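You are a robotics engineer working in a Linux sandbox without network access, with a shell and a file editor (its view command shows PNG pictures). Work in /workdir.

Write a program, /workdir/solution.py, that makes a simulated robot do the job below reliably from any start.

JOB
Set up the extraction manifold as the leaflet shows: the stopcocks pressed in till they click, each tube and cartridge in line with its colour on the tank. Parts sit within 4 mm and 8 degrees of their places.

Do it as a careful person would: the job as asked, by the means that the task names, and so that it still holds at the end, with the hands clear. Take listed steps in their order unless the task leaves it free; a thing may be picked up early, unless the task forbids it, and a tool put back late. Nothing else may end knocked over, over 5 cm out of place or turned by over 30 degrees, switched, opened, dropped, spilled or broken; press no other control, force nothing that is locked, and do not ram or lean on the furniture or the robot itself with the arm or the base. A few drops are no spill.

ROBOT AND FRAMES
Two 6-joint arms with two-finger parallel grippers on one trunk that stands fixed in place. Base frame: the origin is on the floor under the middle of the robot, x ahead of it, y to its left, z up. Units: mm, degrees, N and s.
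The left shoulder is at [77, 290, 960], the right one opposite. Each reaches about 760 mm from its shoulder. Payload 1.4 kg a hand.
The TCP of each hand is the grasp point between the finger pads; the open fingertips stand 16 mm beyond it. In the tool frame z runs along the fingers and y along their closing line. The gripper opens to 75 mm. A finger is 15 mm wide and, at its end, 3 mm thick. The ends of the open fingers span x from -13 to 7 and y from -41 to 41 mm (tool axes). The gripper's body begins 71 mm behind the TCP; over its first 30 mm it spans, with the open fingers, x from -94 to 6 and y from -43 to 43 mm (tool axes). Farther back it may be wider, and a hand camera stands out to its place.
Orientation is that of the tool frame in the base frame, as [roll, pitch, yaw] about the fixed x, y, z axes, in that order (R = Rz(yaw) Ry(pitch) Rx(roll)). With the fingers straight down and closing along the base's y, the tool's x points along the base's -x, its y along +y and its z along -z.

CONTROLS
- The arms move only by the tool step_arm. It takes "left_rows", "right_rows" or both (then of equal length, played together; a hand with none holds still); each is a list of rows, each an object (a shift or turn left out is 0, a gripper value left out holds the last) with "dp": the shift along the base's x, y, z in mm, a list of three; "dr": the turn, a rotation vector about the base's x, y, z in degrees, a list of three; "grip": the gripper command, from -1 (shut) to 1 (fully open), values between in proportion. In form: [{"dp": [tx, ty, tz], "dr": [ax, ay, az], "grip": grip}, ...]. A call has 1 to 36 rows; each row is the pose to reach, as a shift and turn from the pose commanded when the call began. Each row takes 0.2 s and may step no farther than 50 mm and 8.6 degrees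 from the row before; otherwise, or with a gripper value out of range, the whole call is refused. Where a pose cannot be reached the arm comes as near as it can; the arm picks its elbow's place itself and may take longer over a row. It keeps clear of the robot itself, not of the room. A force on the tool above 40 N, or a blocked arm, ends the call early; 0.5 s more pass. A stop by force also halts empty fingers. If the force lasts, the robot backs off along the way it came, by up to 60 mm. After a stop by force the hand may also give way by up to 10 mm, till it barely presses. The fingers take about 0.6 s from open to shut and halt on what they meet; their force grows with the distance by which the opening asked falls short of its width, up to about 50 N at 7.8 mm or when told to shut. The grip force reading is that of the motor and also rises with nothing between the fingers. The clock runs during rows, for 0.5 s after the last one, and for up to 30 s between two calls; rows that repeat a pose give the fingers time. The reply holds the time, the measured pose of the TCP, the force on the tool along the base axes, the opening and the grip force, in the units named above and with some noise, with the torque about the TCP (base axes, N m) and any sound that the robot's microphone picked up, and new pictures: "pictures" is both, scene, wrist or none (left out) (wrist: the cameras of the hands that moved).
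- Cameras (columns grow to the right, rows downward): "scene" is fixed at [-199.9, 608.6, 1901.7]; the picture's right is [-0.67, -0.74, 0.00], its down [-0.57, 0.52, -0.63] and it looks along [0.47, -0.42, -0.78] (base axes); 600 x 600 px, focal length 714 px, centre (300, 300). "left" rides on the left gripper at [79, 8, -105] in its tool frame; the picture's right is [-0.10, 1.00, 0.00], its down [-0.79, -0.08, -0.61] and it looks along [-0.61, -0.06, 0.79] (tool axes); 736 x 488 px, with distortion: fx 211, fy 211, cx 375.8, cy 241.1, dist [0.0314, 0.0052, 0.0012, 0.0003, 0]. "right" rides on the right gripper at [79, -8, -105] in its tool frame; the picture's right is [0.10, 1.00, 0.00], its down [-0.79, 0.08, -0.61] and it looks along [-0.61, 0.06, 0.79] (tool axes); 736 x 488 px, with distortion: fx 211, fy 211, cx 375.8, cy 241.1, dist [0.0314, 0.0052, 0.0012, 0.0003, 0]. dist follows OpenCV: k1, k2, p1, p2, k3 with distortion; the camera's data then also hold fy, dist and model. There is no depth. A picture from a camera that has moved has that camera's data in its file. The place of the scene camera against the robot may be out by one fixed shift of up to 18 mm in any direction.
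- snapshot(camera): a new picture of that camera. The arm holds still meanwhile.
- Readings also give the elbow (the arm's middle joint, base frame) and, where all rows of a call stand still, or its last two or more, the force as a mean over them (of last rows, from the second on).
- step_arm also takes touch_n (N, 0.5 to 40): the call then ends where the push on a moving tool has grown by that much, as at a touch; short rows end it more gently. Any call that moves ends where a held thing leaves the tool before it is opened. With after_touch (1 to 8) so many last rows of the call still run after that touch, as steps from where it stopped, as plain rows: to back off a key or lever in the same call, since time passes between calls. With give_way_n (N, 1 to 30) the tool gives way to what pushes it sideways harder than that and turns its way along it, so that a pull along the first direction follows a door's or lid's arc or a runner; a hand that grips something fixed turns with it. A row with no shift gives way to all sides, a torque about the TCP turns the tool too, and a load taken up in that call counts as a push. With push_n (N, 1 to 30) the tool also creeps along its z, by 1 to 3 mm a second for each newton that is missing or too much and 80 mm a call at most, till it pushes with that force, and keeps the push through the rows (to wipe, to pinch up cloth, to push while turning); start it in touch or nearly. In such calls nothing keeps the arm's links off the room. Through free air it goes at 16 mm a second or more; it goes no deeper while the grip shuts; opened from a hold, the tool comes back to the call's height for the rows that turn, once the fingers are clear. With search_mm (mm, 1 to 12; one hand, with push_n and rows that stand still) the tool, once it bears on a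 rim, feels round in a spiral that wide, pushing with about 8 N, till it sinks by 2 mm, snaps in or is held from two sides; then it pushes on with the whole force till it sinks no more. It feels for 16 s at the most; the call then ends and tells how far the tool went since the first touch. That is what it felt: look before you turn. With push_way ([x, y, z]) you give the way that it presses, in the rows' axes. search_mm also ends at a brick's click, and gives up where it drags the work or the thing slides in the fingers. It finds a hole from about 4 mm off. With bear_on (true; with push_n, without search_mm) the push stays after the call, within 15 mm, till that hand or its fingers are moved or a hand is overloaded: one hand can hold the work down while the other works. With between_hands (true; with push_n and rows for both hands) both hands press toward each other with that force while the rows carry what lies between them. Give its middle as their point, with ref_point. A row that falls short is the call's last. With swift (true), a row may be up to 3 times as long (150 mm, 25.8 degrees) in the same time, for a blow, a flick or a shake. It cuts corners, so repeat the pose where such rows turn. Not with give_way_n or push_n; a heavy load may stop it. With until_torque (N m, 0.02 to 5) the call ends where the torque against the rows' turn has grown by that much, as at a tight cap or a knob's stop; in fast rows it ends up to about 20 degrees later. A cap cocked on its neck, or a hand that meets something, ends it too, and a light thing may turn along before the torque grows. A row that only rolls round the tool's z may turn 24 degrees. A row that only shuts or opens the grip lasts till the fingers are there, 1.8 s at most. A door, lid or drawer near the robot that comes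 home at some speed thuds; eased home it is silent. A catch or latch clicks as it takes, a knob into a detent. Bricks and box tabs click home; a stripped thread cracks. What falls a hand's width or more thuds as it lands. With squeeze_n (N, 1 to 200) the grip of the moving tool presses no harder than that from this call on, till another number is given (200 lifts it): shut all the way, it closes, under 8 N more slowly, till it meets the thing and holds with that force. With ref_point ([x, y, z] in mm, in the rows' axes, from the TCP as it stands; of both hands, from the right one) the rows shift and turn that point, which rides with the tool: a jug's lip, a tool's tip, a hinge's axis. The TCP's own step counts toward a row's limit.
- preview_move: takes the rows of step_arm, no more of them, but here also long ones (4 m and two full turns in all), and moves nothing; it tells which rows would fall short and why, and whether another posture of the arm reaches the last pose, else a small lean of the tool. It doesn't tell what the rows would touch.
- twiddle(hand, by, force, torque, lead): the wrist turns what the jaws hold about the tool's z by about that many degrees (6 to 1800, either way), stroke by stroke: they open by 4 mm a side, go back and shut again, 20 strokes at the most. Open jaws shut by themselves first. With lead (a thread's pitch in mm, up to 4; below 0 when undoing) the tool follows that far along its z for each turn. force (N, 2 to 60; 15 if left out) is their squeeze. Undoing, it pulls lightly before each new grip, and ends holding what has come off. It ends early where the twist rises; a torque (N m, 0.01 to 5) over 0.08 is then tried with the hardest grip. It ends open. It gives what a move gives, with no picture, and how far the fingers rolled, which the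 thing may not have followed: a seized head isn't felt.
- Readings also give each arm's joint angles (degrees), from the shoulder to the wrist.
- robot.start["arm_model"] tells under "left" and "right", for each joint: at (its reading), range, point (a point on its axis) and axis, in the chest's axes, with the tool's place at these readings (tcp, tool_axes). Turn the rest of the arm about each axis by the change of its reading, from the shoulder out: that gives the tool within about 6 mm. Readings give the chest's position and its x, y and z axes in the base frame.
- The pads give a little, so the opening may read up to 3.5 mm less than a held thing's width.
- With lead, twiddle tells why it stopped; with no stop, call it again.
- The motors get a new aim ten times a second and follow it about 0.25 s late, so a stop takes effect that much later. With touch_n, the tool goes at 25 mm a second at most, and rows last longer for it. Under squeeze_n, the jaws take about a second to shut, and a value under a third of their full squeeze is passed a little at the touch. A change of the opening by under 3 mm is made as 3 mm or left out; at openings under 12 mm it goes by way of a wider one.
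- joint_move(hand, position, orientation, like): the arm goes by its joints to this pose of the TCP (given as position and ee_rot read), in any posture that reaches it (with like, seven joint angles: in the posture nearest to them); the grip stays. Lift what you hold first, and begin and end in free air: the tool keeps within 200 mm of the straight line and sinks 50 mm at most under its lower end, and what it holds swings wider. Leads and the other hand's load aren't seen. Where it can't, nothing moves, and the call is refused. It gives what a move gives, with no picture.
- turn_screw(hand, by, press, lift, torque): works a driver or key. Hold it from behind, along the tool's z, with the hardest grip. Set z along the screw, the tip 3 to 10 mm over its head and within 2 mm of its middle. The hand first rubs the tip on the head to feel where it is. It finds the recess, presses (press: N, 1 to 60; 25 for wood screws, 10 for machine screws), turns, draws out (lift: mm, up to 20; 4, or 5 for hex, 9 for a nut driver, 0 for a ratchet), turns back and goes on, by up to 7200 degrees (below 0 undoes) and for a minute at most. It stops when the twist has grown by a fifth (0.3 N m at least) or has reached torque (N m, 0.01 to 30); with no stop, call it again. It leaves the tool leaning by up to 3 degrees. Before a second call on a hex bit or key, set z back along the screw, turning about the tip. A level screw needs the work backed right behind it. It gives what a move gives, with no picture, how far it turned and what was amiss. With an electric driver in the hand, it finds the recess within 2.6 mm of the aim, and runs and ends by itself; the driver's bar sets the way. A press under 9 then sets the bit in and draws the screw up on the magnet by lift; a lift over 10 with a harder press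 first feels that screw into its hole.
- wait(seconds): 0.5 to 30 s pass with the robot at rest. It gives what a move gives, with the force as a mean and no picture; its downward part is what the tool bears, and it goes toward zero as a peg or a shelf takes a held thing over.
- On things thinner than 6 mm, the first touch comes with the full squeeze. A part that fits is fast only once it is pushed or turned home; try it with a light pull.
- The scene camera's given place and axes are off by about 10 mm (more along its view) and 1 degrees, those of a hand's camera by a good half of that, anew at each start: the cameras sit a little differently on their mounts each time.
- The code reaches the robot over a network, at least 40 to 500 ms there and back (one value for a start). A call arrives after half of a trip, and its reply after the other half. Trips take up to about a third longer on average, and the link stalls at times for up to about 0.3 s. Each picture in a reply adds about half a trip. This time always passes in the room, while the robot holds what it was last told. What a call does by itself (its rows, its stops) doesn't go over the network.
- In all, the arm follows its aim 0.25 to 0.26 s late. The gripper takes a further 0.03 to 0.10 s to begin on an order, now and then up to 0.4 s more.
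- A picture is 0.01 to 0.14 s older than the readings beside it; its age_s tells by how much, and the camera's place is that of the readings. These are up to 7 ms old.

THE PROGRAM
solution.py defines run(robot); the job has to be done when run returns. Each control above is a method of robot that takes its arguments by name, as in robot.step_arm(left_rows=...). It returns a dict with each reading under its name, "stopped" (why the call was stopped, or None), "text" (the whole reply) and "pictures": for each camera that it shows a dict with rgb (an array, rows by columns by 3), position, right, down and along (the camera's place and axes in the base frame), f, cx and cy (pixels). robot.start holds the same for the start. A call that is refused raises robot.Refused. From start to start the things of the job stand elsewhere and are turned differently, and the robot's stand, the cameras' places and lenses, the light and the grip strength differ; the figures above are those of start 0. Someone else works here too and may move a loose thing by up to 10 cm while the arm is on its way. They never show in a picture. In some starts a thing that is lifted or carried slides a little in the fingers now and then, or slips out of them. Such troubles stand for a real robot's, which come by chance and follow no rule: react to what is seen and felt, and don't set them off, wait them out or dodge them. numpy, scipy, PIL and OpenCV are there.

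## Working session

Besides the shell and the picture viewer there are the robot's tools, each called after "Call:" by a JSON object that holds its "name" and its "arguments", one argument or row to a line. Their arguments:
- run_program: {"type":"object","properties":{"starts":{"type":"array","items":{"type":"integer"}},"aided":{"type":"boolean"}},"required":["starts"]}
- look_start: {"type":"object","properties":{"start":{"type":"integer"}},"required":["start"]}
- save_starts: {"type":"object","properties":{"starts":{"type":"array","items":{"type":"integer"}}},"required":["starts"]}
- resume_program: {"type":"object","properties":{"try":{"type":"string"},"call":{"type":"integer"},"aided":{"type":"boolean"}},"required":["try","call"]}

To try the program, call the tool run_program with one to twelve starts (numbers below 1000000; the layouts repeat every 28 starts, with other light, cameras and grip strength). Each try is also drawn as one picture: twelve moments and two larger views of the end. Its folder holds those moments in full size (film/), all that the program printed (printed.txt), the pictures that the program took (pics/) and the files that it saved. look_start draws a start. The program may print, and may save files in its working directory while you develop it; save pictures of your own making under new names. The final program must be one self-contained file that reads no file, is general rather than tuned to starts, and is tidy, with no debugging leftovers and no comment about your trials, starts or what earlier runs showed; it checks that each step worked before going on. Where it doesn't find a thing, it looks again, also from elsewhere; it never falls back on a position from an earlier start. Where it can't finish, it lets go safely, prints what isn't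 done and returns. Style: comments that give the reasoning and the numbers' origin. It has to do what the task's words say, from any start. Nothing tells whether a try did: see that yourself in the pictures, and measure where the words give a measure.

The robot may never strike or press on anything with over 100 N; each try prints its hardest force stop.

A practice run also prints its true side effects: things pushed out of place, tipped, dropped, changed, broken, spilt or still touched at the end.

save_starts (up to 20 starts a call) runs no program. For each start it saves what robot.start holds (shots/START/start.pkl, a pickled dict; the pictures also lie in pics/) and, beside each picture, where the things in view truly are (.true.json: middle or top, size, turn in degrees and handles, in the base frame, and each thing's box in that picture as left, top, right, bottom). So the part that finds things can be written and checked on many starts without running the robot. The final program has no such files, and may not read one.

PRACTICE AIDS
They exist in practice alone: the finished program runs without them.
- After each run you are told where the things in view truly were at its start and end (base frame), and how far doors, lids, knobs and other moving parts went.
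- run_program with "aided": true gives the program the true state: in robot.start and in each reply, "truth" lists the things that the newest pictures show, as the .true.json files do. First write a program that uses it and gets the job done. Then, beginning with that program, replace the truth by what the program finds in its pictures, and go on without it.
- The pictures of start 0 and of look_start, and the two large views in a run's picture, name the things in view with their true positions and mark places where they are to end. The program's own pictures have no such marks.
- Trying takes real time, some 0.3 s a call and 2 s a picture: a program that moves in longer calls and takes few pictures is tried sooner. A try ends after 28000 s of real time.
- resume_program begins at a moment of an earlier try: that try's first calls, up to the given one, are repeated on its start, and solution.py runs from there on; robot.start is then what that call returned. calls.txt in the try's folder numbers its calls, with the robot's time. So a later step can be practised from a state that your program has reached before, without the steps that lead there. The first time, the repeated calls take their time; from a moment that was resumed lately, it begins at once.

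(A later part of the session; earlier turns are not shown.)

```bash
cd /workdir; cat src/f_job.py
```

```text
# ---------------------------------------------------------------- the job

class Seat:
    """A place for a part, on a base or (with none) on the table."""

    def __init__(self, base, local, entry, port=None, falls=(0,)):
        self.base, self.local = base, local
        self.port = port        # which of the tank's labels tells the colour that belongs here
        self.entry = entry      # how far above it the part first meets what takes it
        self.falls = falls      # how far above it the part may be let go

    def pose(self):
        return self.base.pose() @ self.local if self.base else self.local


class Part(Thing):
    """A thing to be put in. It is gripped on an upright round piece of it."""

    def __init__(self, world, name, shape, girth, height, depth, edge=None, play=0.2, mass=0.0, twist=0.02, squeeze=200):
        super().__init__(world, name, shape, play)
        self.girth = girth      # the diameter of the gripped piece
        self.height = height    # where the tool's axis crosses the part's
        self.depth = depth      # how far beyond the TCP that is
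        self.edge = edge        # where along it the fingertips begin when it is taken as it has fallen
        self.mass, self.squeeze = mass, squeeze
        self.twist = twist      # by how many degrees the fingers may turn it as they close or open
        self.keyed = twist > 1  # whether that turn shows, and so matters
        self.home = self.seat = None    # where it was taken from, and where it is to end
        self.goal = None        # where it is to go next: its seat, unless no one grasp takes it there
        self.fall = 0           # how far above that it is to be let go
        self.clicked = False

    def fallen(self):
        return self.small and not self.parent

    def sits_in(self, seat):
        """Whether it is in that seat, or only so far off that it can be set right where it is."""
        return bool(seat.base) and self.parent is seat.base and norm(difference(self.pose(), seat.pose())[3:]) < 20

    def grasp(self, heading, tilt):
        """The tool in the part's frame, or a stack of such grasps."""
        grasps = hand_pose(self.height * Z, heading, tilt) @ pose(-self.depth * Z)
        if not self.fallen():
            return grasps
        # Where it lies, the fingertips reach 5.5 mm past its axis, which all but takes them to the table. They keep
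        # off a stopcock's handle and a cartridge's rim.
        across = grasps[:, :3, 2] * (1, 1, 0)
        past = np.einsum("nki,ni->nk", apply(grasps, FINGERTIP), unit(across)).max(1)
        grasps = grasps @ pose(np.outer((5.5 - past) / norm(across, axis=1), Z))
        return raised(grasps, self.edge - apply(grasps, FINGERTIP)[..., 2].min(1))

    def span(self, grasps):
        """How far apart fingers that are 15 mm wide first meet it. Closing askew on it, they swivel it square."""
        sine = np.abs(grasps[..., 2, 1]).max(initial=0)
        return (self.girth + 15 * sine) / np.sqrt(1 - sine ** 2)

    def slips(self):
        """Its steps in the fingers, in its own axes: a mm down, a mm forward, a degree of swing, a degree of twist."""
        tool = inverse(self.pose()) @ self.parent.pose()
        across, down = tool[:3, 1], -self.pose()[2, :3]
        return np.array([np.r_[down, 0, 0, 0], np.r_[np.cross(down, across), 0, 0, 0],
                         np.r_[np.cross(apply(tool, self.depth * Z), np.radians(across)), across], np.r_[0, 0, 0, Z]])

    def slacken(self, swing, forward=0.2, down=1):
        """Allows for a slip in the fingers by that many degrees and mm."""
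        slips = self.slips() * np.array([[down], [forward], [swing], [0.2 * self.keyed]])
        self.belief.cov[self.slot, self.slot] += slips.T @ slips
        self.loosen([0.15, 0.15, 0.1, 0.15, 0.15, 0])

    def pass_to(self, hand, T):
        """Notes that it has been gripped at T. The pads centre it between them and set it square to their closing line."""
        gripped = inverse(hand.pose()) @ T @ pose(self.height * Z)
        axis = gripped[:3, 2]
        gripped = moved(gripped, np.r_[-gripped[1, 3] * Y, np.degrees(np.cross(axis, axis * (1, 0, 1)))])
        self.put(hand, gripped @ pose(-self.height * Z), [0.3, 0.3, 0.3, 0.4, 0.4, self.twist])
        self.slacken(1.5, 0.8)

    def lose(self):
        """It may also have dropped into its seat, or back to where it was taken from, turned any way."""
        carried = self.carrier()
        super().lose()
        if self.small:
            self.whereabouts = []
            if not carried:
                self.suspect(self.local)
        sigmas = [0.5, 0.5, 2, 1, 1, 90 if self.keyed else 0.02] if self.small else [12, 12, 8, 4, 3, 8]
        for seat in (self.home, self.seat):
            if seat and seat.base and norm((seat.pose() - self.local)[:2, 3]) < 100:
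                self.whereabouts.insert(0, (seat.base, seat.local, sigmas))

    def suspect(self, T):
        """Notes a pose in which a small part may lie or lean. A picture has yet to bear it out."""
        self.whereabouts.insert(0, (None, T, [2, 2, 2, 5, 5, self.twist]))


# Where a hand looks from, as x, y and z from a spot on the table, heading and tilt; y and heading count outward.
VIEWS = [(-115, 0, 230, 0, 20), (-90, 90, 190, 15, 15), (-90, -170, 200, -30, 30), (-40, -40, 190, 15, 35),
         (-130, -50, 280, 0, 15), (-110, -150, 280, 0, 30), (-110, 120, 260, 0, 30), (10, 30, 260, 0, 25)]
# The camera looks 37 degrees ahead of the fingers, so to see behind and between things they point straight down.
STEEP_VIEWS = [(0, 0, 180, 0, 0), (-10, 130, 170, 0, 0), (-10, -130, 170, -20, 0), (90, 0, 200, 0, -5), (-60, 0, 150, 0, 20)]


class Job:
    def __init__(self, robot):
        world = self.world = World()
        self.left, self.right = self.hands = [Hand(robot, world, name) for name in ("left", "right")]
        self.left.other, self.right.other = self.right, self.left
        self.tank = Thing(world, "tank", tank_shape(), 0.4)
        self.tube_board = Thing(world, "tube board", tube_board_shape(), 0.1)
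        self.cartridge_board = Thing(world, "cartridge board", cartridge_board_shape(), 0.1)
        self.boards = [self.tube_board, self.cartridge_board]
        self.rack = Part(world, "rack", rack_shape(), 13.8, 100, 3, play=0.8, mass=0.15, twist=2)
        self.lid = Part(world, "lid", lid_shape(), 23.8, 55, 0, play=1.0, mass=0.25, twist=2)
        self.tubes = [Part(world, "tube", tube_shape(), 16, 93, 11, 83) for _ in SLOTS]
        self.stopcocks = [Part(world, "stopcock", stopcock_shape(), 12.4, 26, 7, 25.3, twist=12) for _ in SLOTS]
        # A cartridge is held by its thin rim, which the full squeeze would sink into the pads till it sticks there.
        self.cartridges = [Part(world, "cartridge", cartridge_shape(), 19.6, 63, 5, 43, squeeze=20) for _ in SLOTS]
        for parts, board, y, z, entry in ((self.tubes, self.tube_board, 0, 0, 40),
                                          (self.cartridges, self.cartridge_board, 0, 0, 36),
                                          (self.stopcocks, self.cartridge_board, COCK_ROW, COCK_FOOT, COCK_TIP)):
            for part, x in zip(parts, SLOTS):
                part.home, part.found = Seat(board, pose((x, y, MAT + z)), entry), True
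                part.put(board, part.home.local, [0.3, 0.3, 0.2, 0.3, 0.3, min(part.twist, 2)])
        # The things lie across the bench, the tank in the middle; the search reaches 160 mm and 40 degrees each way.
        for thing, y, z in ((self.tank, 0, 0), (self.tube_board, 300, 0), (self.lid, 300, MAT),
                            (self.cartridge_board, -300, 0), (self.rack, -300, MAT)):
            thing.whereabouts = [(None, pose((510, y, TABLE + z), -90 * Z), [80, 80, 0.2, 0.05, 0.05, 20])]

    # ------------------------------------------------------------ finding

    def find(self, hand, things, spot, least=2):
        """Looks over the table round a spot from one place after another. What does not show twice is lost."""
        sightings = dict.fromkeys(things, 0)
        hunts = [Hunt(self.world, thing, spot) for thing in things if thing.small and not thing.found]
        for count, (x, y, z, heading, tilt) in enumerate(STEEP_VIEWS + VIEWS if hunts else VIEWS):
            if count >= least and min(sightings.values()) >= 2:
                break
            view = hand_pose((spot[0] + x, spot[1] + hand.side * y, TABLE + z), hand.side * heading, tilt)[None]
            if hand.slack(view)[0] < hand.SLACK or clearance(view, hand.skin(OPEN), self.world.obstacles(hand), 25)[0] < 25:
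                continue
            hand.travel(view[0], OPEN)
            if not hand.calibrated and not hand.calibrate():
                continue
            shares = hand.look(*(thing for thing in things if not (thing.small and thing.found)))
            for thing in things:
                sightings[thing] += shares.get(thing, 0) > 0.6
            for hunt in (hunt for hunt in hunts if not hunt.part.found):
                hunt.add(hand.last, hand.camera()[0])
                if len(hunt.views) >= 3 and (T := hunt.best()) is not None:
                    hunt.part.suspect(T)
        for thing in things:
            if sightings[thing] < 2 and thing.found:
                thing.lose()

    def survey(self):
        """Each hand looks over its side of the table and the middle. Four views apiece teach the arm's errors."""
        for hand, things in ((self.right, (self.cartridge_board, self.rack, self.tank)),
                             (self.left, (self.tube_board, self.lid, self.tank))):
            self.find(hand, things, (510, 300 * hand.side), 4)
            self.park(hand)

    def find_lost(self):
        """The nearer hand looks first, then the other one, as far as they are empty."""
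        for thing in self.world.things:
            spot = thing.pose()[:2, 3]
            for hand in sorted(self.hands, key=lambda hand: -hand.side * spot[1]):
                if not thing.found and not hand.held:
                    self.park(hand.other)
                    self.find(hand, [thing], spot)
            if not thing.found:
                raise Setback(f"the {thing.name} is not found")

    def look(self, hands, *expected):
        """These hands look. The expected things must show, and no loose thing in view may have left its place."""
        best = {}
        for hand in hands:
            for thing, share in hand.look().items():
                best[thing] = max(share, best.get(thing, 0))
        if hands[0].held:
            self.world.follow(hands[0].held, hands)
        loose = [thing for thing in (self.tank, self.rack, self.lid) if thing.parent is None and thing in best]
        # A thing that bears others is borne out by them too.
        gone = [thing for thing in loose if max(best.get(member, 0) for member in self.world.family(thing)) < 0.25]
        # Of a small part only the coloured piece tells, and that may be hidden.
        gone += [thing for thing in expected if (best.get(thing, 1) < 0.25 if thing.small else best.get(thing, 0) < 0.35)]
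        if gone:
            gone[0].lose()
            raise Setback(f"the {gone[0].name} is not where it should be")

    def park(self, hand):
        hand.travel(hand_pose((370, 430 * hand.side, 1000), 0, 30))

    # ------------------------------------------------------------ planning

    def effort(self, hand, part, T, grasps, lift, lean=0, falls=(0,)):
        """For each grasp of the part at T, how awkward it is, and by how much it is best held higher.

        It has to be steered up to `lift` above T, where it may have to lean by that many degrees to be in reach."""
        poses, obstacles = T @ grasps, self.world.obstacles(part, *self.hands)
        # The fingers come from above, so they have to close level, give or take 11 degrees.
        reached = (np.abs(poses[:, 2, 1]) < 0.2) & (poses[:, 2, 2] < 0.1)
        low, high, over_rim = slacks = np.full((3, len(poses)), -np.inf)
        for slack, height in zip(slacks, (0, lift, max(lift, TABLE + TANK_RIM + 15 - T[2, 3]))):
            slack[reached] = hand.slack(raised(poses[reached], height)) - hand.SLACK
        reached = (low > 4) & (high > -4.5 * lean) & (over_rim > -60)
        # The steering is steadier the more the elbow is bent, up to some 45 degrees or 30 mm more slack.
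        strain = ((30 - high).clip(0, 30) / 10) ** 2 + (over_rim.clip(max=0) / 12) ** 2
        costs = np.full((len(falls), len(poses)), np.inf)
        for cost, fall in zip(costs, falls):
            room = clearance(raised(poses[reached], fall), hand.skin(part.span(grasps) + 6), obstacles, 7)
            cost[reached] = np.where(room > 0, 0.3 * (7 - room) ** 2 + max(0.4 * fall, 3 * (fall - 12)), np.inf)
        # Near its shoulder, pointing away from it and downward, the arm presses best.
        outward = poses[:, :3, 3] - hand.points[0]
        askew = (heading_of(poses[:, :3, 1]) - heading_of(outward) + 90) % 360 - 180
        posture = (norm(outward, axis=1) / 250) ** 2 + (askew / 30) ** 2 + 5 * (1 + poses[:, 2, 2]) + (poses[:, 2, 1] / 0.05) ** 2
        return costs.min(0) + strain + posture, np.array(falls)[costs.argmin(0)]

    def ways(self, parts, goal, tilts, swivel):
        """For each hand and part the easiest way to a goal, in reach at both ends and clear of all around: its cost,
        the part, the hand, the goal, the grasp, by how much the part arrives turned, and its fall."""
        headings = np.arange(-90, 270, 10.0)
        grasps = parts[0].grasp(*grid(tilts, headings).T[::-1])
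        spins = (headings - headings[:, None] + 180) % 360 - 180
        for hand in self.hands:
            at_goal, falls = (v.reshape(len(tilts), 1, -1) for v in self.effort(
                hand, parts[0], goal.pose(), grasps, goal.entry + 10, 6, goal.falls))
            for part in parts:
                T, picks = part.pose(), grasps
                if swivel:
                    gripped = pose((part.edge + 5) * Z)
                    picks = gripped @ pose(degrees=swivel * T[2, :3]) @ inverse(gripped) @ grasps
                # Beside a fallen part the fingers may stop 3.5 mm short, on a board's edge say, and still grip it.
                at_pick = self.effort(hand, part, T, picks, 15 if part.sits_in(goal) else 45, 0, [3.5 * part.fallen()])[0]
                total = at_pick.reshape(len(tilts), -1, 1) + at_goal
                if part.fallen() and goal.base:
                    # From a level hand the camera looks up and sees the part against the room's clutter.
                    total += ((tilts[:, None, None] - 50).clip(0) / 7) ** 2
                elif part in self.stopcocks and not part.fallen():
                    # Its handle has to be between the fingers or under them.
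                    total[:, (np.abs(headings - 90) > 50) & (np.abs(headings - 90) < 150)] = np.inf
                    # The steeper the hand, the harder it can press: 25 N at 45 degrees, 35 N at 30. A second press needs that.
< truncated lines 242-295 >
...s little and stays in reach, should it slip."""
        home = part.home
        if not part.small or home.base not in self.boards or seat is home:
            return np.zeros((0, 4, 4))
        out, front = raised(home.pose(), 45), pose(-100 * self.tank.pose()[:3, 1]) @ seat.pose()
        if part not in self.stopcocks:
            behind = (out - front)[:3, 3] @ self.tank.pose()[:3, 1]
            out = pose(-np.clip(behind - 40, 50, 120) * home.base.pose()[:3, 1]) @ out
        return np.array([out, raised(front, out[2, 3] - front[2, 3])])

    def watch(self, hand, part, grasp, seat):
        """Brings the idle hand's camera to where it sees the part's way in, best at right angles to the other camera."""
        stations = [part.pose()] + [raised(T, height) for T in self.detour(part, seat)[1:] for height in (0, 100)]
        stations += [raised(seat.pose(), height) for height in (0, seat.entry + 20)]
        busy = [(shape, T @ grasp) for T in stations for shape in (hand.other.fingers.shape, hand.other.gripper.shape)]
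        standing = self.world.obstacles(part, *self.hands)
        place = apply(seat.pose(), (seat.entry + 5) * Z)
        # The place is to lie beside and below the fingers, which fill the middle of the picture.
        distances, sideways, headings, tilts = grid((160, 200, 250, 310), (-0.9, 0, 0.9), range(-60, 16, 15), (20, 35, 50)).T
        spots = distances[:, None] * unit(np.outer(sideways, X) - 0.35 * Y + Z)
        poses = hand_pose((0, 0, 0), hand.side * headings, tilts)
        poses[:, :3, 3] = place - np.einsum("nij,nj->ni", poses[:, :3, :3], apply(hand.lens, spots))
        cameras = poses @ hand.lens
        eyes = cameras[:, :3, 3]
        other_sight = unit((place - (seat.pose() @ grasp @ hand.other.lens)[:3, 3])[:2])
        costs = distances / 60 + 3 * (unit((place - eyes)[:, :2]) @ other_sight) ** 2
        for shape, T in standing + busy[-2:]:
            costs += 3 * shape.hides(apply(inverse(T), place), apply(inverse(T), eyes), np.zeros(len(eyes)))
        if seat.base is self.tank:
            # The glass does not show, so the labels have to: inside the picture, and from the front.
            labels = apply(inverse(cameras) @ self.tank.pose(), grid(PORTS, [LABEL_Y], [LABEL_Z]))
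            facing = (unit(labels) * (inverse(cameras) @ self.tank.pose())[:, None, :3, 1]).sum(2)
            costs -= 8 * ((np.abs(labels[..., :2]) < labels[..., 2:] * (1.5, 0.95)).all(2) * facing.clip(0, 0.7)).mean(1)
        # The hand keeps short of the leaflet behind the tank, above the tank's rim, and to its own side.
        x, y, z = poses[:, :3, 3].T
        free = (x < place[0] + 30) & (z > TABLE + TANK_RIM + 20) & (hand.side * (y - place[1]) > 50)
        free &= hand.slack(poses) > hand.SLACK
        obstacles = standing + busy + [(part.shape, T) for T in stations]
        costs[~free] = np.inf
        costs[free] += 30 - clearance(poses[free], hand.skin(hand.width), obstacles, 30)
        if free.any():
            hand.travel(poses[costs.argmin()])
        else:
            self.park(hand)

    # ------------------------------------------------------------ handling a part

    def pick(self, hand, part, grasp):
        hand.travel(raised(part.pose() @ grasp, 38), part.span(grasp) + 14)
        self.look([hand], part)
        if part.seat.port is not None and part.colour() != self.tank.colour(part.seat.port):
            part.seat = None
            raise Setback(f"seen from near, the {part.name} is {COLOUR_NAMES[part.colour()]}, unlike its label")
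        hand.settle(raised(part.pose() @ grasp, 30), 1.5)
        hand.go(raised(part.pose() @ grasp, 1), 6)
        self.look([hand], part)
        hand.settle(part.pose() @ grasp, 0.8)
        hand.grip(0, squeeze_n=part.squeeze)
        # The pads give by about 1 mm, and a cartridge's barrel is 4 mm thinner than its rim.
        if not 0.6 * part.girth < hand.width < part.girth + 2:
            hand.let_go(part)
            part.lose()
            raise Setback(f"the fingers have missed the {part.name}")
        base, T = part.parent, part.pose()
        if base is not part.seat.base or part.small and not part.home.base:
            part.home = Seat(base, inverse(base.pose()) @ T, part.home.entry) if base else Seat(None, T, 10)
        part.jolt()
        part.pass_to(hand, T)
        hand.held = part
        self.look([hand])

    def carry(self, hand, seat):
        part = hand.held
        hand.load = part.mass
        hand.go(raised(hand.pose(), 45), 6)
        self.look([hand])
        grasp = inverse(part.pose()) @ hand.pose()
        detour = self.detour(part, seat) @ grasp
        if len(detour) and (hand.slack(between(*detour, 50)) > hand.SLACK).all():
            for goal in detour:
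                hand.travel(goal, descend=False)
        hand.travel(raised(seat.pose(), seat.entry + 15) @ grasp)

    def lower(self, hand, T, entry, end, aside=(0, 0)):
        """Lowers the held part to that height over T, steering it as it goes, unless it comes to bear first.

        Till it has entered, it is aimed aside by so many mm."""
        part, lag, height = hand.held, 0, np.inf
        # A joint that sticks makes up for it at the next step; a lag that lasts is a push, of some 3 N at 6 mm.
        while lag < (6 if height < entry + 3 else 10):
            step = difference(T, part.pose())
            height = -step[2]
            if height < end + 0.7:
                break
            if height > entry - 6:
                step[:2] += aside
            # Short steps where it enters and where it lands: each one also takes out some of the miss sideways.
            stride = min(2.5 if height > entry - 5 else np.clip(height - end - 4, 2.5, 12), height - end + 0.3)
            hand.nudge(part.pose(), np.r_[0.7 * step[:2], -stride, 0.4 * step[3:]])
            lag = max(0, 0.85 * lag + part.pose()[2, 3] - T[2, 3] - height + stride)
        if lag > 3:
            hand.send([np.r_[(lag - 2) * Z, 0, 0, 0]] * 3)
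            part.slacken(3)

    def gauge(self, hand, seat):
        """Where the held part is against a seat that it may just have touched."""
        if seat.base:
            seat.base.jolt()
        self.look([hand, hand.other])
        return difference(hand.held.pose(), seat.pose())

    def insert(self, hand, seat, fall, height):
        """Lines the held part up at that height over a seat and lowers it. Returns whether it has gone in.

        Where it lands on the rim, it goes up and aims anew."""
        part = hand.held
        for attempt in range(6):
            for _ in range(5):
                self.look([hand, hand.other])
                step = difference(raised(seat.pose(), height), part.pose())
                if norm(step[:2]) < 1.5 and abs(step[2]) < 3 and norm(step[3:]) < 1.5:
                    break
                hand.nudge(part.pose(), step)
            # Later attempts feel round in a spiral, in case the pictures mislead the same way each time. It widens to
            # 2 mm for a tip and to 6 mm for the rack or the lid, half as much again as what takes them forgives.
            aside = apply(pose(degrees=137 * attempt * Z), max(attempt - 1, 0) * (0.5 if part.small else 1.5) * X)
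            self.lower(hand, seat.pose(), seat.entry, fall + 3, aside[:2])
            miss = self.gauge(hand, seat)
            # A tip has but 0.35 mm of play. The funnel round its hole guides it in once the push outdoes the joints' friction.
            if 5.5 <= miss[2] < seat.entry + 2 < 12 and norm(miss[:2]) < 3.2:
                hand.press(10)
                part.slacken(3)
                miss = self.gauge(hand, seat)
            # A tip that is as low as that, and over the hole, is in it. Beside the hole it would be 4 mm off or more.
            if miss[2] < fall + 5.5 and norm(miss[:2]) < 3.2 and norm(miss[3:]) < 6:
                self.lower(hand, seat.pose(), seat.entry, fall + 0.8)
                return True
            height = seat.entry + 8
            hand.go(raised(hand.pose(), height - miss[2]), 5)
        return False

    def release(self, hand, seat):
        part = hand.held
        hand.held, hand.load = None, 0
        part.put(seat.base, seat.local, [2 * part.play, 2 * part.play, 1, 0.5, 0.5, 1 if part.clicked else part.twist])
        part.jolt()
        hand.let_go(part)

    def set_down(self, hand, seat):
        """Lowers the held part as it is to a seat's level, or till it bears, and lets go."""
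        T = hand.held.pose()
        self.lower(hand, raised(T, seat.pose()[2, 3] - T[2, 3]), 0, 0.8)
        self.release(hand, seat)

    def put_back(self, hand):
        """Takes the held part back to where it was. Should that fail, it is set down on whatever is under it."""
        part, home = hand.held, hand.held.home
        try:
            self.park(hand.other)
            self.carry(hand, home)
            if part.small:
                self.watch(hand.other, part, inverse(part.pose()) @ hand.pose(), home)
            self.insert(hand, home, 0, home.entry + 8)
        finally:
            if hand.held:
                self.set_down(hand, home)

    # ------------------------------------------------------------ the steps

    def candidates(self, parts, seat):
        """The part that is meant for a seat, or else the free ones that are most like the port's label."""
        free = [part for part in parts if not part.seat]
        if free and seat.port is not None:
            colour = self.tank.colour(seat.port)
            likest = max(free, key=lambda part: unit(part.votes[0])[colour])
            free = [part for part in free if part.colour() == colour] or [likest]
        return [part for part in parts if part.seat is seat] or free

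    def misfit(self, part):
        """How a part misses its seat, if it does. The limits leave a fifth of the job's own for the pictures' errors."""
        if not part.found or not part.seat or part.parent is not part.seat.base:
            return "is not in its place"
        miss = difference(part.pose(), part.seat.pose())
        if norm(miss[:3]) > 3.2 or norm(miss[3:]) > 6.4:
            return f"sits {norm(miss[:3]):.1f} mm and {norm(miss[3:]):.1f} degrees off"

    def flaw(self, part):
        return self.misfit(part) or ("has not clicked" if part in self.stopcocks and not part.clicked else None)

    def set_in(self, parts, seat):
        """One try at a step, from whatever state the last one has left."""
        self.find_lost()
        parts = self.candidates(parts, seat)
        part, hand = parts[0], parts[0].carrier()
        # What has clicked in can be neither shifted nor turned.
        if not self.flaw(part) or part.clicked and not hand:
            return
        if hand:
            grasp = inverse(part.pose()) @ hand.pose()
        else:
            part, hand, grasp = self.plan(parts, seat)
        goal, inside = part.goal, part.sits_in(part.goal)
        # The idle hand comes to watch as soon as the busy one is out of its way, and not while their arms might cross.
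        crossing = not inside and (hand.side * part.pose()[1, 3] < -100 or part.small and part.parent not in self.boards)
        if inside:
            self.watch(hand.other, part, grasp, goal)
        elif crossing:
            self.park(hand.other)
        if not hand.held:
            self.pick(hand, part, grasp)
        if not goal.base:
            self.carry(hand, goal)
            self.set_down(hand, goal)
            part.lose()
            raise Setback(f"the {part.name} had to be laid elsewhere first")
        if crossing:
            self.carry(hand, goal)
            self.watch(hand.other, part, grasp, goal)
        elif not inside:
            self.watch(hand.other, part, grasp, goal)
            self.carry(hand, goal)
        # What only sits askew need not come out of its hole to be set right.
        if not part.clicked and not self.insert(hand, goal, part.fall, part.fall + 4 if inside else goal.entry + 8):
            self.put_back(hand)
            raise Setback(f"the {part.name} does not go in")
        if part in self.stopcocks and goal is seat and not part.clicked:
            hand.press(36)
        self.release(hand, goal)
        self.look([hand, hand.other], part)
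        if self.flaw(part):
            raise Setback(f"the {part.name} {self.flaw(part)}")

    def inspect(self):
        """Looks once more at all that stands on the tank."""
        self.park(self.right)
        self.find(self.left, [self.lid] + self.stopcocks + self.cartridges, self.tank.pose()[:2, 3] - 40 * X[:2])

    def persist(self, action, *arguments):
        for tries_left in reversed(range(10)):
            try:
                return action(*arguments)
            except Setback as setback:
                print("Setback:", setback)
                if not tries_left:
                    raise

    def assemble(self):
        """The leaflet's steps. Each row is filled from its far end, so that the hand does not reach over what stands."""
        self.persist(self.survey)
        # Next to the tank's end walls the fingers have no room at full depth; there a tube slides the last bit.
        lower = [([self.rack], Seat(self.tank, pose(TANK_FLOOR * Z), TANK_RIM - TANK_FLOOR, None, (0, 3)))]
        lower += [(self.tubes, Seat(self.rack, pose((x, 0, RACK_FLOOR)), RACK_TOP - RACK_FLOOR, port, (0, 6, 12, 20, 30)))
                  for port, x in enumerate(PORTS)][::-1]
        upper = [([self.lid], Seat(self.tank, pose(LID_SEAT * Z), LID_UNDERSIDE))]
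        upper += [(self.stopcocks, Seat(self.lid, pose((x, 0, PORT_TOP - COCK_TIP)), COCK_TIP)) for x in PORTS]
        # Work on a base may shift it, so the rack is checked again under its tubes, and all on top at the end.
        for step in lower + lower + upper:
            self.persist(self.set_in, *step)
        for port, stopcock in enumerate(sorted(self.stopcocks, key=lambda part: part.seat.local[0, 3])):
            upper.append((self.cartridges, Seat(stopcock, pose((COCK_TOP - CARTRIDGE_TIP) * Z), CARTRIDGE_TIP, port)))
            self.persist(self.set_in, *upper[-1])
        self.persist(self.inspect)
        for step in upper:
            self.persist(self.set_in, *step)

    def finish(self, hand):
        if hand.held:
            self.put_back(hand)
        self.park(hand)

    def report(self):
        for parts in ([self.rack], self.tubes, [self.lid], self.stopcocks, self.cartridges):
            flaws = [flaw for flaw in map(self.flaw, parts) if flaw]
            for flaw in dict.fromkeys(flaws):
                print(f"Not done: {parts[0].name} {flaw} ({flaws.count(flaw)} of {len(parts)})")


def run(robot):
    job = Job(robot)
    for action in (job.assemble, lambda: job.persist(job.finish, job.right), lambda: job.persist(job.finish, job.left)):
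        try:
            action()
        except (Setback, robot.Refused) as trouble:
            print("Given up:", trouble)
    job.report()
```

```bash
cd /workdir; sed -n 238,298p src/f_job.py; cat src/e_hand.py
```

```text
                elif part in self.stopcocks and not part.fallen():
                    # Its handle has to be between the fingers or under them.
                    total[:, (np.abs(headings - 90) > 50) & (np.abs(headings - 90) < 150)] = np.inf
                    # The steeper the hand, the harder it can press: 25 N at 45 degrees, 35 N at 30. A second press needs that.
                    total += 3 * part.sits_in(goal) * tilts[:, None, None]
                if part.keyed and goal.base:
                    # If need be, a stopcock is set in its port turned, and then turned as far as may be by each new grasp.
                    total += np.where(spins == 0, 0, 300 + np.abs(spins) / (10 if part.fallen() else 1) if part.small else np.inf)
                t, p, s = np.unravel_index(total.argmin(), total.shape)
                yield total.min(), part, hand, goal, picks[t * len(headings) + p], spins[p, s], falls[t, 0, s]

    def easiest(self, parts, goal, tilts, swivel=0):
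        return min(self.ways(parts, goal, np.array(tilts, float), swivel), key=lambda way: way[0])

    def rescue(self, part, seat):
        """The way for a fallen part: to its seat if that is easy, or else to the open table, laid so as to make it easy."""
        tilts, lying = range(35, 91, 5), part.local
        direct = self.easiest([part], seat, tilts)
        # On something white, its clear end does not show, so it might be the other way round.
        easy = direct[4][2, 2] < -np.cos(np.radians(72)) and apply(part.pose(), part.edge * Z)[2] < TABLE + MAT + 15
        if np.isfinite(direct[0]) and (easy or part.goal and not part.goal.base):
            return direct
        spots = grid(range(380, 441, 20), range(-160, 161, 20), [TABLE + part.girth / 2])
        room = clearance(pose(spots), grid(*[range(-50, 51, 10)] * 2, [0]), self.world.obstacles(part, *self.hands), 5)
        spot, places = spots[(room - 0.01 * norm(spots[:, :2] - (410, 0), axis=1)).argmax()], []
        for heading in (90, 115, 140, -90, -115, -140):
            part.local = pose(spot, heading * Z) @ pose(-0.6 * part.edge * X, 90 * Y)
            places.append((self.easiest([part], seat, tilts)[0], heading, Seat(None, part.local, 10, None, (3,))))
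        part.local = lying
        for swivel in (0, 25, -25, 50, -50):
            for onward, _, place in sorted(places):
                # Only to be laid elsewhere, it may be taken from either end and either way round.
                way = self.easiest([part], place, np.outer((1, -1), range(45, 136, 15)).ravel(), swivel)
                if np.isfinite(way[0] + onward):
                    return way
        return direct

    def plan(self, parts, seat):
        """Chooses one of the parts, the hand, the grasp, the goal and the fall."""
        fallen = parts[0].fallen()
        best = self.rescue(parts[0], seat) if fallen else self.easiest(parts, seat, range(20, 76, 5))
        cost, part, hand, goal, grasp, spin, fall = best
        if np.isinf(cost):
            raise Setback(f"the {part.name} or its place is out of reach")
        spin = pose(degrees=spin * Z)
        if not part.keyed:
            # A round part's frame may be turned at will.
            part.turn_frame(inverse(spin))
            grasp = spin @ grasp
        elif fallen or turn_of(spin)[2]:
            goal = Seat(goal.base, goal.local @ spin, goal.entry)
        part.seat, part.goal, part.fall = seat, goal, fall
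        return part, hand, grasp

    def detour(self, part, seat):
        """The poses by which a small part goes from its board to the tank: out of its row, and in front of the gauge.

        What is carried low over the open table falls little and stays in reach, should it slip."""
        home = part.home
        if not part.small or home.base not in self.boards or seat is home:
            return np.zeros((0, 4, 4))
# ---------------------------------------------------------------- moving the hands

def hand_pose(position, heading, tilt):
    """The tool with its fingers leaning from straight down by tilt toward heading, and closing level."""
    return pose(position, np.multiply.outer(heading, Z)) @ pose(degrees=np.multiply.outer(180 - np.array(tilt), Y))


def between(start, end, spacing):
    """Poses along the straight way from start to end, at most that many mm, or a quarter as many degrees, apart."""
    step = difference(end, start)
    count = int(max(norm(step[:3]), 4 * norm(step[3:])) / spacing) + 1
    return moved(start, np.outer(np.arange(1, count + 1) / count, step))


class Hand(Arm):
    """An arm that moves its true tool, as the filter knows it, and keeps off the things that are known."""

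    # A straight elbow has to swing far for a millimetre, which jerks the hand. This much slack keeps it bent by 28 degrees.
    SLACK = 16

    def __init__(self, robot, world, name):
        super().__init__(world.belief, name, robot.start)
        self.robot, self.world = robot, world
        self.side = 1 if name == "left" else -1
        self.other, self.calibrated = None, False
        self.fingers = Thing(world, "fingers", finger_shape(self.width))
        self.gripper = Thing(world, "gripper", gripper_shape())
        for part in (self.fingers, self.gripper):
            part.parent, part.found = self, True
        self.finger_skin, self.gripper_skin = finger_shape(0.02).skin(4), self.gripper.shape.skin(14)

    def send(self, steps, width=None, **options):
        grip = {} if width is None else {"grip": float(np.clip(2 * width / OPEN - 1, -1, 1))}
        rows = [{"dp": step[:3].tolist(), "dr": step[3:].tolist(), **grip} for step in np.array(steps, float)]
        reply = self.robot.step_arm(**{self.name + "_rows": rows}, **options)
        for hand in (self, self.other):
            hand.read(reply)
        self.fingers.shape = finger_shape(self.width)
        part = self.held
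        if part and self.width < part.girth / 2:
            self.held, self.load = None, 0
            part.lose()
            raise Setback(f"the {part.name} has slipped out of the fingers")
        if part and any(sound in str(reply.get("heard")) for sound in ("snap", "click")):
            part.clicked = True
        return reply

    def grip(self, width, **options):
        return self.send(np.zeros((2, 6)), width, **options)

    def steps_to(self, goals):
        """The rows that lead to these true poses. They count from the reading, so the arm's present sag is kept."""
        readings = inverse(self.error(self.solve(goals)[0])) @ moved(goals, -self.belief.mean[self.rest])
        return difference(readings, self.reading)

    def eased(self, goal):
        """The goal, or if that would stretch the arm too far, the goal leant back about the held part's foot."""
        foot = pose((inverse(self.pose()) @ self.held.pose())[:3, 3]) if self.held else np.eye(4)
        axis = unit(np.cross(goal[:3, 3] - self.points[0], Z))
        for _ in range(3):
            lack = self.SLACK - self.slack(goal[None])[0]
            # The wrist is some 260 mm from the foot, so a degree gains 4.5 mm.
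            if 0.5 < lack < np.inf:
                goal = moved(goal @ foot, np.r_[0, 0, 0, axis * lack / 4.5]) @ inverse(foot)
        return goal

    def go(self, goal, pace=25, **options):
        """Straight to a pose, at that many mm a row."""
        goal = self.eased(goal)
        while True:
            way = between(self.pose(), goal, pace)
            if self.send(self.steps_to(way[:36]), **options)["stopped"]:
                raise Setback(f"the {self.name} hand has met something on its way")
            if len(way) <= 36:
                return

    def nudge(self, T, step):
        """Shifts and turns the pose T, which rides with the tool. Two more rows let the joints stop creeping."""
        steps = self.steps_to(between(self.pose(), self.eased(moved(T, step) @ inverse(T) @ self.pose()), 5))
        if self.send(np.vstack([steps, steps[-1], steps[-1]]))["stopped"]:
            raise Setback(f"the {self.name} hand is blocked")

    def settle(self, goal, within):
        """The joints stick and slip by about 1 mm, so this repeats small moves till one of them ends near enough."""
        for _ in range(6):
            step = difference(self.eased(goal), self.pose())
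            if norm(step[:2]) < within and abs(step[2]) < 1 + within and norm(step[3:]) < 0.5 + within / 2:
                return
            self.nudge(self.pose(), 0.7 * step)

    def press(self, most):
        """Pushes straight down, harder and harder till the held part clicks in or that force is reached, and eases off.

        The wrist is twenty times as soft as the elbow, so a hand that is just sent lower pushes along its slant and
        tips the tank. Instead each joint is aimed off by what its share of an upright force takes."""
        angles, (tool, points, axes) = self.angles, self.links(self.angles[None])
        give = np.degrees(np.cross(axes[0], tool[0, :3, 3] - points[0]) / 1000 / self.STIFFNESS[:, None])
        offsets, demand = [np.zeros(6)], np.zeros(3)
        for force in np.arange(0, most, 2.0):
            demand += 2 * Z + (0.2, 0.2, 0.4) * (force * Z - self.force)
            offset = difference(self.links((angles - give @ demand)[None])[0][0], tool[0])
            # With its aim 140 mm or 30 degrees away the arm counts as blocked, and at 40 N it stops.
            share = max(norm(offset[:3]) / 130, norm(offset[3:]) / 28, 1)
            step = difference(moved(tool[0], offset / share), moved(tool[0], offsets[-1]))
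            if self.send(np.outer([1 / 3, 2 / 3, 1, 1, 1], step))["stopped"]:
                return
            offsets.append(offset / share)
            if self.held.clicked or share > 1 or norm(self.force) > 34:
                break
        self.send(difference(moved(tool[0], offsets[::-1] + offsets[:1]), moved(tool[0], offsets[-1])))

    def skin(self, width):
        apart = np.sign(self.finger_skin[:, 1:2]) * width / 2 * Y
        return np.vstack([self.finger_skin + apart, self.gripper_skin])

    def travel(self, goal, width=None, descend=True):
        """Straight, or else up, across and down: the lowest way on which hand and load pass everything by 15 mm."""
        here, obstacles = self.pose(), self.world.obstacles(self)
        points = self.skin(max(self.width, width or 0))
        if self.held:
            points = np.vstack([points, apply(inverse(here) @ self.held.pose(), self.held.shape.skin(12))])
        for level in min(here[2, 3], goal[2, 3]) + np.arange(0, 400, 12):
            up, over = (self.eased(raised(T, max(level - T[2, 3], 0))) for T in (here, goal))
            way = np.concatenate([up[None], between(up, over, 15)])
            room = clearance(way, points, obstacles, 15)
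            # Where an end of it lies between things, the way may narrow toward that end, down to 6 mm.
            needs = [max(room[end] - 1, 6) + 0.25 * norm(way[:, :3, 3] - way[end, :3, 3], axis=1) for end in (0, -1)]
            if (room >= np.minimum(np.minimum(*needs), 15)).all():
                break
        else:
            raise Setback(f"the {self.name} hand finds no free way")
        for leg, grip in ((up, None), (over, width), (goal if descend else over, None)):
            if norm(difference(leg, self.pose())) > 5 or grip:
                self.go(leg, width=grip)

    def let_go(self, part):
        """Opens the fingers as far as gives them most room inside and out, and draws them 40 mm back along themselves.

        That way is as free as the grasp was. Going up, they might catch under a cartridge's rim."""
        here, obstacles = self.pose()[None], self.world.obstacles(self, part)
        gap = max((3.5, 5, 6.5, 8), key=lambda gap: clearance(here, self.skin(part.girth + 2 * gap), obstacles, gap)[0])
        self.grip(part.girth + 2 * gap)
        self.go(self.pose() @ pose(-40 * Z), 6)

    def picture(self):
        self.last = self.world.see(self, self.send(np.zeros((1, 6)), pictures="wrist")["pictures"][self.name])
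        return self.last

    def look(self, *sought):
        """Takes a picture, searches it for the sought things, and learns from all that it shows.

        Returns for each thing in view the share of its outline that is borne out."""
        picture, world = self.picture(), self.world
        found = [thing for thing in sought if world.seek(self, picture, thing)]
        shares = world.absorb(self, picture, skip=[member for thing in found for member in world.family(thing)])
        # The small parts show few edges; their colour in its place proves as much.
        for part, shown in world.read_marks(self, picture).items():
            shares[part] = max(shares.get(part, 0), int(shown))
        return shares | dict.fromkeys(found, 1)

    def calibrate(self):
        """Finds the camera's true mount from the outline of the open fingers. Returns whether it has."""
        picture, prior = self.picture(), self.belief.mean
        for shift in grid((0, -6, 6), (0, -6, 6)):
            self.belief.mean = prior.copy()
            self.belief.mean[self.mount][:2] += shift
            cov, tally = self.world.fit(self, picture, [self.fingers], prior, 10)
            due, agree = tally[self.fingers]
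            if agree > 0.85 * due:
                self.belief.cov, self.calibrated = cov, True
                return True
        self.belief.mean = prior
        return False
```

```bash
cd /workdir; cat src/a_head.py src/c_things.py; cat dev/rs.sh dev/sm.sh; cat dev/ex11.py
```

```text
import cv2
import numpy as np
from scipy.linalg import block_diag
from scipy.ndimage import grey_dilation
from scipy.spatial import ConvexHull
from scipy.spatial.transform import Rotation

X, Y, Z = np.eye(3)
norm = np.linalg.norm


class Setback(Exception):
    """A step has gone wrong. Looking again and trying anew may mend it."""


# ---------------------------------------------------------------- poses

def pose(position=(0, 0, 0), degrees=(0, 0, 0)):
    """The matrix of a position and a rotation vector, or a stack of them."""
    shape = np.shape(degrees)
    T = np.zeros(np.broadcast_shapes(np.shape(position), shape)[:-1] + (4, 4))
    T[..., :3, :3] = Rotation.from_rotvec(np.radians(degrees).reshape(-1, 3)).as_matrix().reshape(shape + (3,))
    T[..., :3, 3], T[..., 3, 3] = position, 1
    return T


def frame(position, axes):
    """The pose whose axes are the given columns, squared up."""
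    return pose(position, Rotation.from_matrix(axes).as_rotvec(degrees=True))


def turn_of(T):
    return Rotation.from_matrix(T[..., :3, :3]).as_rotvec(degrees=True)


def inverse(T):
    return np.linalg.inv(T)


def apply(T, points):
    return np.asarray(points, float) @ np.swapaxes(T[..., :3, :3], -1, -2) + (T[:3, 3] if T.ndim == 2 else T[:, None, :3, 3])


def difference(T, start):
    """The shift and the turn, both in the base's axes, that lead from start to T."""
    return np.concatenate([T[..., :3, 3] - start[..., :3, 3], turn_of(T @ inverse(start))], -1)


def moved(T, step):
    """T after a shift and a turn about its own origin, both in the base's axes; or after each of many."""
    step = np.asarray(step, float)
    return pose(T[..., :3, 3] + step[..., :3], step[..., 3:]) @ pose(-T[..., :3, 3]) @ T


def raised(T, height):
    return pose(np.multiply.outer(height, Z)) @ T


def heading_of(v):
    return np.degrees(np.arctan2(v[..., 1], v[..., 0]))


def unit(v):
    return v / (norm(v, axis=-1, keepdims=True) + 1e-12)


def twists(position, axes):
    """What a mm along each axis and a degree about each do: columns of (speed at the origin, spin)."""
    (x, y, z), columns = position, np.zeros((6, 6))
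    columns[:3, :3], columns[3:, 3:] = axes[:3, :3], np.radians(axes[:3, :3])
    columns[:3, 3:] = [[0, -z, y], [z, 0, -x], [-y, x, 0]] @ columns[3:, 3:]
    return columns


def grid(*axes):
    return np.stack(np.meshgrid(*axes, indexing="ij"), -1).reshape(-1, len(axes))


# ---------------------------------------------------------------- the things of the job
# All sizes were measured on the parts. Each thing's origin is under its middle; as the robot sees it, its x points
# to the right and its y away. Only the make of the things is known here; where they are is found in the pictures.

TABLE = 740.0                               # the bench's nominal height; the arms' bases are measured against it
PORTS = np.array([-94, -64, -34, 34, 64, 94.0])   # labels, rack holes and lid ports, along x
SLOTS = np.arange(-100, 101, 40.0)          # the places on the two boards
MAT = 8.0                                   # a board's thickness
LABEL_Y, LABEL_Z = -42.5, 62.7
TANK_FLOOR, TANK_RIM = 8.0, 125.0
RACK_FLOOR, RACK_TOP = 6.2, 62.0
LID_SEAT, LID_UNDERSIDE, PORT_TOP = 97.0, 29.5, 46.6
COCK_ROW, COCK_FOOT, COCK_TIP, COCK_TOP = -65.0, 4.0, 8.0, 32.0
CARTRIDGE_TIP = 8.0


def tank_shape():
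    """Glass gives no sure edges, so the tank is measured by its six labels and its gauge."""
    shape = Shape()
    for x in PORTS:
        corners = np.array([x, LABEL_Y, LABEL_Z]) + np.array([(-1, 0, -1), (1, 0, -1), (1, 0, 1), (-1, 0, 1)]) * (11.4, 0, 10.45)
        for k, outward in enumerate((-Z, X, Z, -X)):
            shape.line(corners[k], corners[(k + 1) % 4], outward, -Y, Y, VIVID, 3)
        shape.box((x - 11.4, x + 11.4), (LABEL_Y, -41.5), (40, 73.1))
    shape.disc((0, -67.9, 27), 18.3, LIGHT, (X, Z))
    shape.solid([(0, y, 27) + 20 * spoke for spoke in shape.spokes(0, (X, Z)) for y in (-67.9, -42)])
    shape.box((118, 141), (-6, 6), (46, 58))
    for side in (-1, 1):
        shape.box((-118, 118), sorted((36 * side, 42 * side)), (0, TANK_RIM), opaque=False)
        shape.box(sorted((112 * side, 118 * side)), (-42, 42), (0, TANK_RIM), opaque=False)
    shape.mark(PORTS, [LABEL_Y], LABEL_Z, COLOURED)
    shape.mark([-124, 0, 124], [LABEL_Y], LABEL_Z, COLOURED, -1)
    shape.mark([-64, 64], [LABEL_Y], LABEL_Z + 24, COLOURED, -1)
    shape.mark([0], [-55], 47, BLACK)
    return shape


def rack_shape():
    shape = Shape()
    shape.box((-107.9, 107.9), (-21, 21), (RACK_TOP - 3, RACK_TOP), LIGHT, 7)
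    shape.box((-107.9, 107.9), (-21, 21), (22, 26))
    shape.box((-108.1, 108.1), (-30.1, 30.1), (1.4, 6.4), LIGHT, 7)
    shape.cylinder((RACK_TOP, 108.5), 6.9, ANY, "tb")
    for x in PORTS:
        shape.disc((x, 0, RACK_TOP), 8.65, DARK)
    shape.mark([-100, -79, -49, -20, 20, 49, 79, 100], [-15, 15], RACK_TOP, WHITE)
    shape.mark([-100, -60, -20, 20, 60, 100], [31], RACK_TOP, WHITE, -1)
    shape.mark([-122, 122], [0, 15], RACK_TOP, WHITE, -1)
    shape.mark([0], [0], 85, WHITE, -1)
    return shape


def lid_shape():
    shape = Shape()
    shape.box((-133.3, 133.3), (-45.4, 45.4), (LID_UNDERSIDE, 38), LIGHT, 4)
    shape.cylinder((38, 63.5), 11.9, DARK, "tb")
    for x in PORTS:
        shape.cylinder((38, PORT_TOP), 6, DARK, "tb", x)
        shape.disc((x, 0, PORT_TOP), 2.6, DARK)
    for x, y in grid((-126, 126), (-30, 30)):
        shape.cylinder((0, LID_UNDERSIDE), 3, x=x, y=y)
    shape.mark([-124, -62, 0, 62, 124], [-37, 37], 38, WHITE)
    shape.mark([-124, -62, 0, 62, 124], [-60, 54], 38, WHITE, -1)
    shape.mark([-146, 146], [-30, 30], 38, WHITE, -1)
    shape.mark([-6, 0, 6], [0], 55, WHITE, -1)
    return shape


def tube_board_shape():
    shape = Shape(6.1)
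    shape.box((-138.9, 138.9), (-179.3, 28.8), (0, MAT), VIVID, foot=False)
    shape.box((-120.3, 120.3), (-17.3, 17.3), (MAT, MAT + 39.9), LIGHT, foot=False)
    shape.mark([-114, -40, 40, 114], [-11], MAT + 40, WHITE)
    shape.mark([-120, -80, -40, 0, 40, 80, 120], [0], MAT + 80, COLOURED, -1)
    return shape


def cartridge_board_shape():
    shape = Shape(6.1)
    shape.box((-123.9, 123.9), (-84.7, 153.3), (0, MAT), VIVID, foot=False)
    shape.box((-118.2, 118.2), (-16, 16), (MAT, MAT + 36.1), LIGHT, foot=False)
    shape.box((-116, 116), (COCK_ROW - 11, COCK_ROW + 11), (MAT, MAT + 12.6), LIGHT, foot=False)
    shape.mark([-112, -40, 40, 112], [-10], MAT + 36, WHITE)
    shape.mark([-112, -40, 40, 112], [COCK_ROW], MAT + 12.6, WHITE)
    shape.mark([-120, -80, -40, 0, 40, 80, 120], [0], MAT + 55, COLOURED, -1)
    return shape


def tube_shape():
    shape = Shape()
    shape.cylinder((64.3, 96.5), 8.1, VIVID, "nb")
    shape.cylinder((0, 100), 8)
    shape.mark([0], [0], 76, COLOURED)
    return shape


def stopcock_shape():
    shape = Shape(3.1)
    shape.box((-1.4, 1.4), (-13.8, -8.1), (9.9, 22.9), VIVID, 1)
    shape.cylinder((COCK_TIP, COCK_TOP), 6.2, LIGHT, "t")
    shape.cylinder((0, COCK_TIP), 2.1, ANY)
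    shape.disc((0, 0, COCK_TOP), 2.45, DARK)
    shape.mark([0], [-11], 17, RED)
    return shape


def cartridge_shape():
    shape = Shape()
    shape.cylinder((39.2, 69.5), 7.9, VIVID, "nb")
    shape.cylinder((73, 75), 9.8)
    shape.disc((0, 0, 75), 9.8, LIGHT)
    shape.cylinder((CARTRIDGE_TIP, 24), 7.7, ANY)
    shape.cylinder((24, 39.2), 7.7)
    shape.cylinder((0, CARTRIDGE_TIP), 2.1, ANY)
    shape.mark([0], [0], 49, COLOURED)
    return shape


# The outline of a finger as its own camera sees it, from the outer side round the tip to the pad's far edge,
# in tool axes with y counted outward from the pad.
FINGER_OUTLINE = np.array([(7, 19.6, -45.1), (6.9, 13.4, -30.1), (6.3, 6.75, -12.5), (6.45, 3.5, 5.1), (5.85, 2.05, 15.4),
                           (4.6, -0.1, 15.5), (-5.3, -0.75, 13.4), (-27.1, 0, -11.4), (-49.15, 1.5, -36.8)])
FINGERTIP = np.array([(6.5, 0, 16), (-8, 0, 16), (6.5, 0, 11), (-11, 0, 11)])     # the corners of its last 5 mm
OPEN = 75.0


def finger_shape(width):
    shape = Shape()
    sections = [[(x, y, z) for x in (6.5, far) for y in (0, thickness)]
                for z, far, thickness in ((16, -8, 3), (5, -14, 3.6), (-12, -28, 6.8), (-62, -75, 26))]
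    for side in (1, -1):
        for upper, lower in zip(sections, sections[1:]):
            shape.solid((np.array(upper + lower) + width / 2 * Y) * (1, side, 1))
        outline = (FINGER_OUTLINE + width / 2 * Y) * (1, side, 1)
        # The outline was measured on the open hand and holds for that alone.
        for a, b, outward in zip(outline, outline[1:], [Y] * 4 + [Z, Z - 2 * Y, -Y, -Y] if width > OPEN - 1 else []):
            shape.line(a, b, outward * (1, side, 1), X, -X, DARK, 1)
    return shape


def gripper_shape():
    """The gripper behind its fingers: the body, the wrist, and the camera on its stick."""
    shape = Shape()
    shape.box((-94, 10), (-50, 50), (-90, -60))
    shape.cylinder((-210, -90), 32, x=-44)
    shape.box((66, 102), (-24, 24), (-140, -103), opaque=False)
    shape.box((-15, 66), (-12, 12), (-160, -122), opaque=False)
    return shape


#!/bin/sh
# recovery summary
for r in "$@"; do echo == $r; grep '\* dropped\|!!\|\* plan\|stopped.: .stopped in row [0-9]* ([a-z]* hand): the [fa]' /workdir/runs/$r/log.txt | grep -v "plan rack\|plan lid\|slipped out\|had to be laid" | sed 's/ fall.*room/ r/; s/ slack.*//; s/Setback: the//; s/array//; s/\* //; s/stopcock/sc/g; s/cartridge/cart/g; s/step\(.\{60\}\).*hand): the/\1/' | cut -c1-130 | uniq | tr '\n' ';' | sed 's/  */ /g'; echo; done
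#!/bin/sh
# summary of runs
for d in "$@"; do f=/workdir/runs/$d/log.txt; echo "== $d calls $(tail -25 $f | grep -o '^[0-9]*' | tail -1) jumps $(grep -c 'JUMP . scene' $f)/$(grep JUMP $f | grep -vc scene) lowers $(grep -c '\* lower .* [0-9]*[3-9]\.0 ' $f) $(grep '\* release' $f | tail -1 | sed 's/.*release//')"; grep '!!\|Traceback\|Error' $f | cut -c1-150; grep EXTRA $f | grep -v "snap\|click" | sed 's/ step.*EXTRA//' | cut -c1-170| head -8; done


_DROP = [None]
_send = Hand.send
def _send2(self, steps, width=None, **options):
    part = self.held
    if _DROP[0] is None or not part or not part.small or options: return _send(self, steps, width, **options)
    steps = np.array(steps, float); run = np.cumsum(norm(np.diff(np.vstack([np.zeros(3), steps[:, :3]]), axis=0), axis=1))
    if run[-1] < _DROP[0]:
        _DROP[0] -= run[-1]; return _send(self, steps, width)
    steps = steps[:np.searchsorted(run, _DROP[0]) + 2]; _DROP[0] = None; self.held = None
    rows = [{"dp": s[:3].tolist(), "dr": s[3:].tolist(), "grip": -1 if k < len(steps) - 2 else 2 * (part.girth + 10) / 75 - 1} for k, s in enumerate(steps)]
    self.robot.step_arm(**{self.name + "_rows": rows}); self.grip(part.girth + 10); self.held = part
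    _p("* dropped", part.name, self.world.things.index(part), part.pose()[:3, 3])
    self.grip(0)
Hand.send = _send2
def _persist(self, action, *arguments):
    seen = []
    while True:
        try: return action(*arguments)
        except Setback as setback:
            print("Setback:", setback); seen.append(str(setback))
            if seen.count(str(setback)) > 2 or len(seen) > 9: raise
Job.persist = _persist
def _run(robot):
    job = Job(robot); job.persist(job.survey)
    rng = np.random.default_rng(int(abs(job.tank.pose()[1, 3]) * 1000)); port = int(rng.integers(6)); x = PORTS[port]
    def step(parts, seat, drop):
        _DROP[0] = rng.uniform(50, 520) if drop else None
        try: job.persist(job.set_in, parts, seat); drop and print("RECOVERED", parts[0].name); return True
        except Setback as s:
            print("FAILED", parts[0].name, s)
            for hand in job.hands:
                try: job.finish(hand)
                except Setback as s: print("finish", s)
            for p in parts:
                if p.seat is seat:
                    if not p.found: p.put(None, pose((500, 0, 0)), [.1] * 6); p.found = True
                    p.seat = Seat(None, np.eye(4), 1); bad = p.parent in (job.lid, job.rack)
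                    if bad: raise
    step([job.rack], Seat(job.tank, pose(TANK_FLOOR * Z), TANK_RIM - TANK_FLOOR, None, (0, 3)), False)
    step(job.tubes, Seat(job.rack, pose((x, 0, RACK_FLOOR)), RACK_TOP - RACK_FLOOR, port, (0, 6, 12, 20, 30)), True)
    step([job.lid], Seat(job.tank, pose(LID_SEAT * Z), LID_UNDERSIDE), False)
    seat = Seat(job.lid, pose((x, 0, PORT_TOP - COCK_TIP)), COCK_TIP)
    if not step(job.stopcocks, seat, True): step(job.stopcocks, seat, False)
    for cock in job.stopcocks:
        if cock.seat is seat: step(job.cartridges, Seat(cock, pose((COCK_TOP - CARTRIDGE_TIP) * Z), CARTRIDGE_TIP, port), True)
    for hand in job.hands: job.finish(hand)
_print = print
def print(*w):
    (_p if w[0] == "Setback:" else _print)(*(("!!",) if w[0] == "Setback:" else ()), *w)
```

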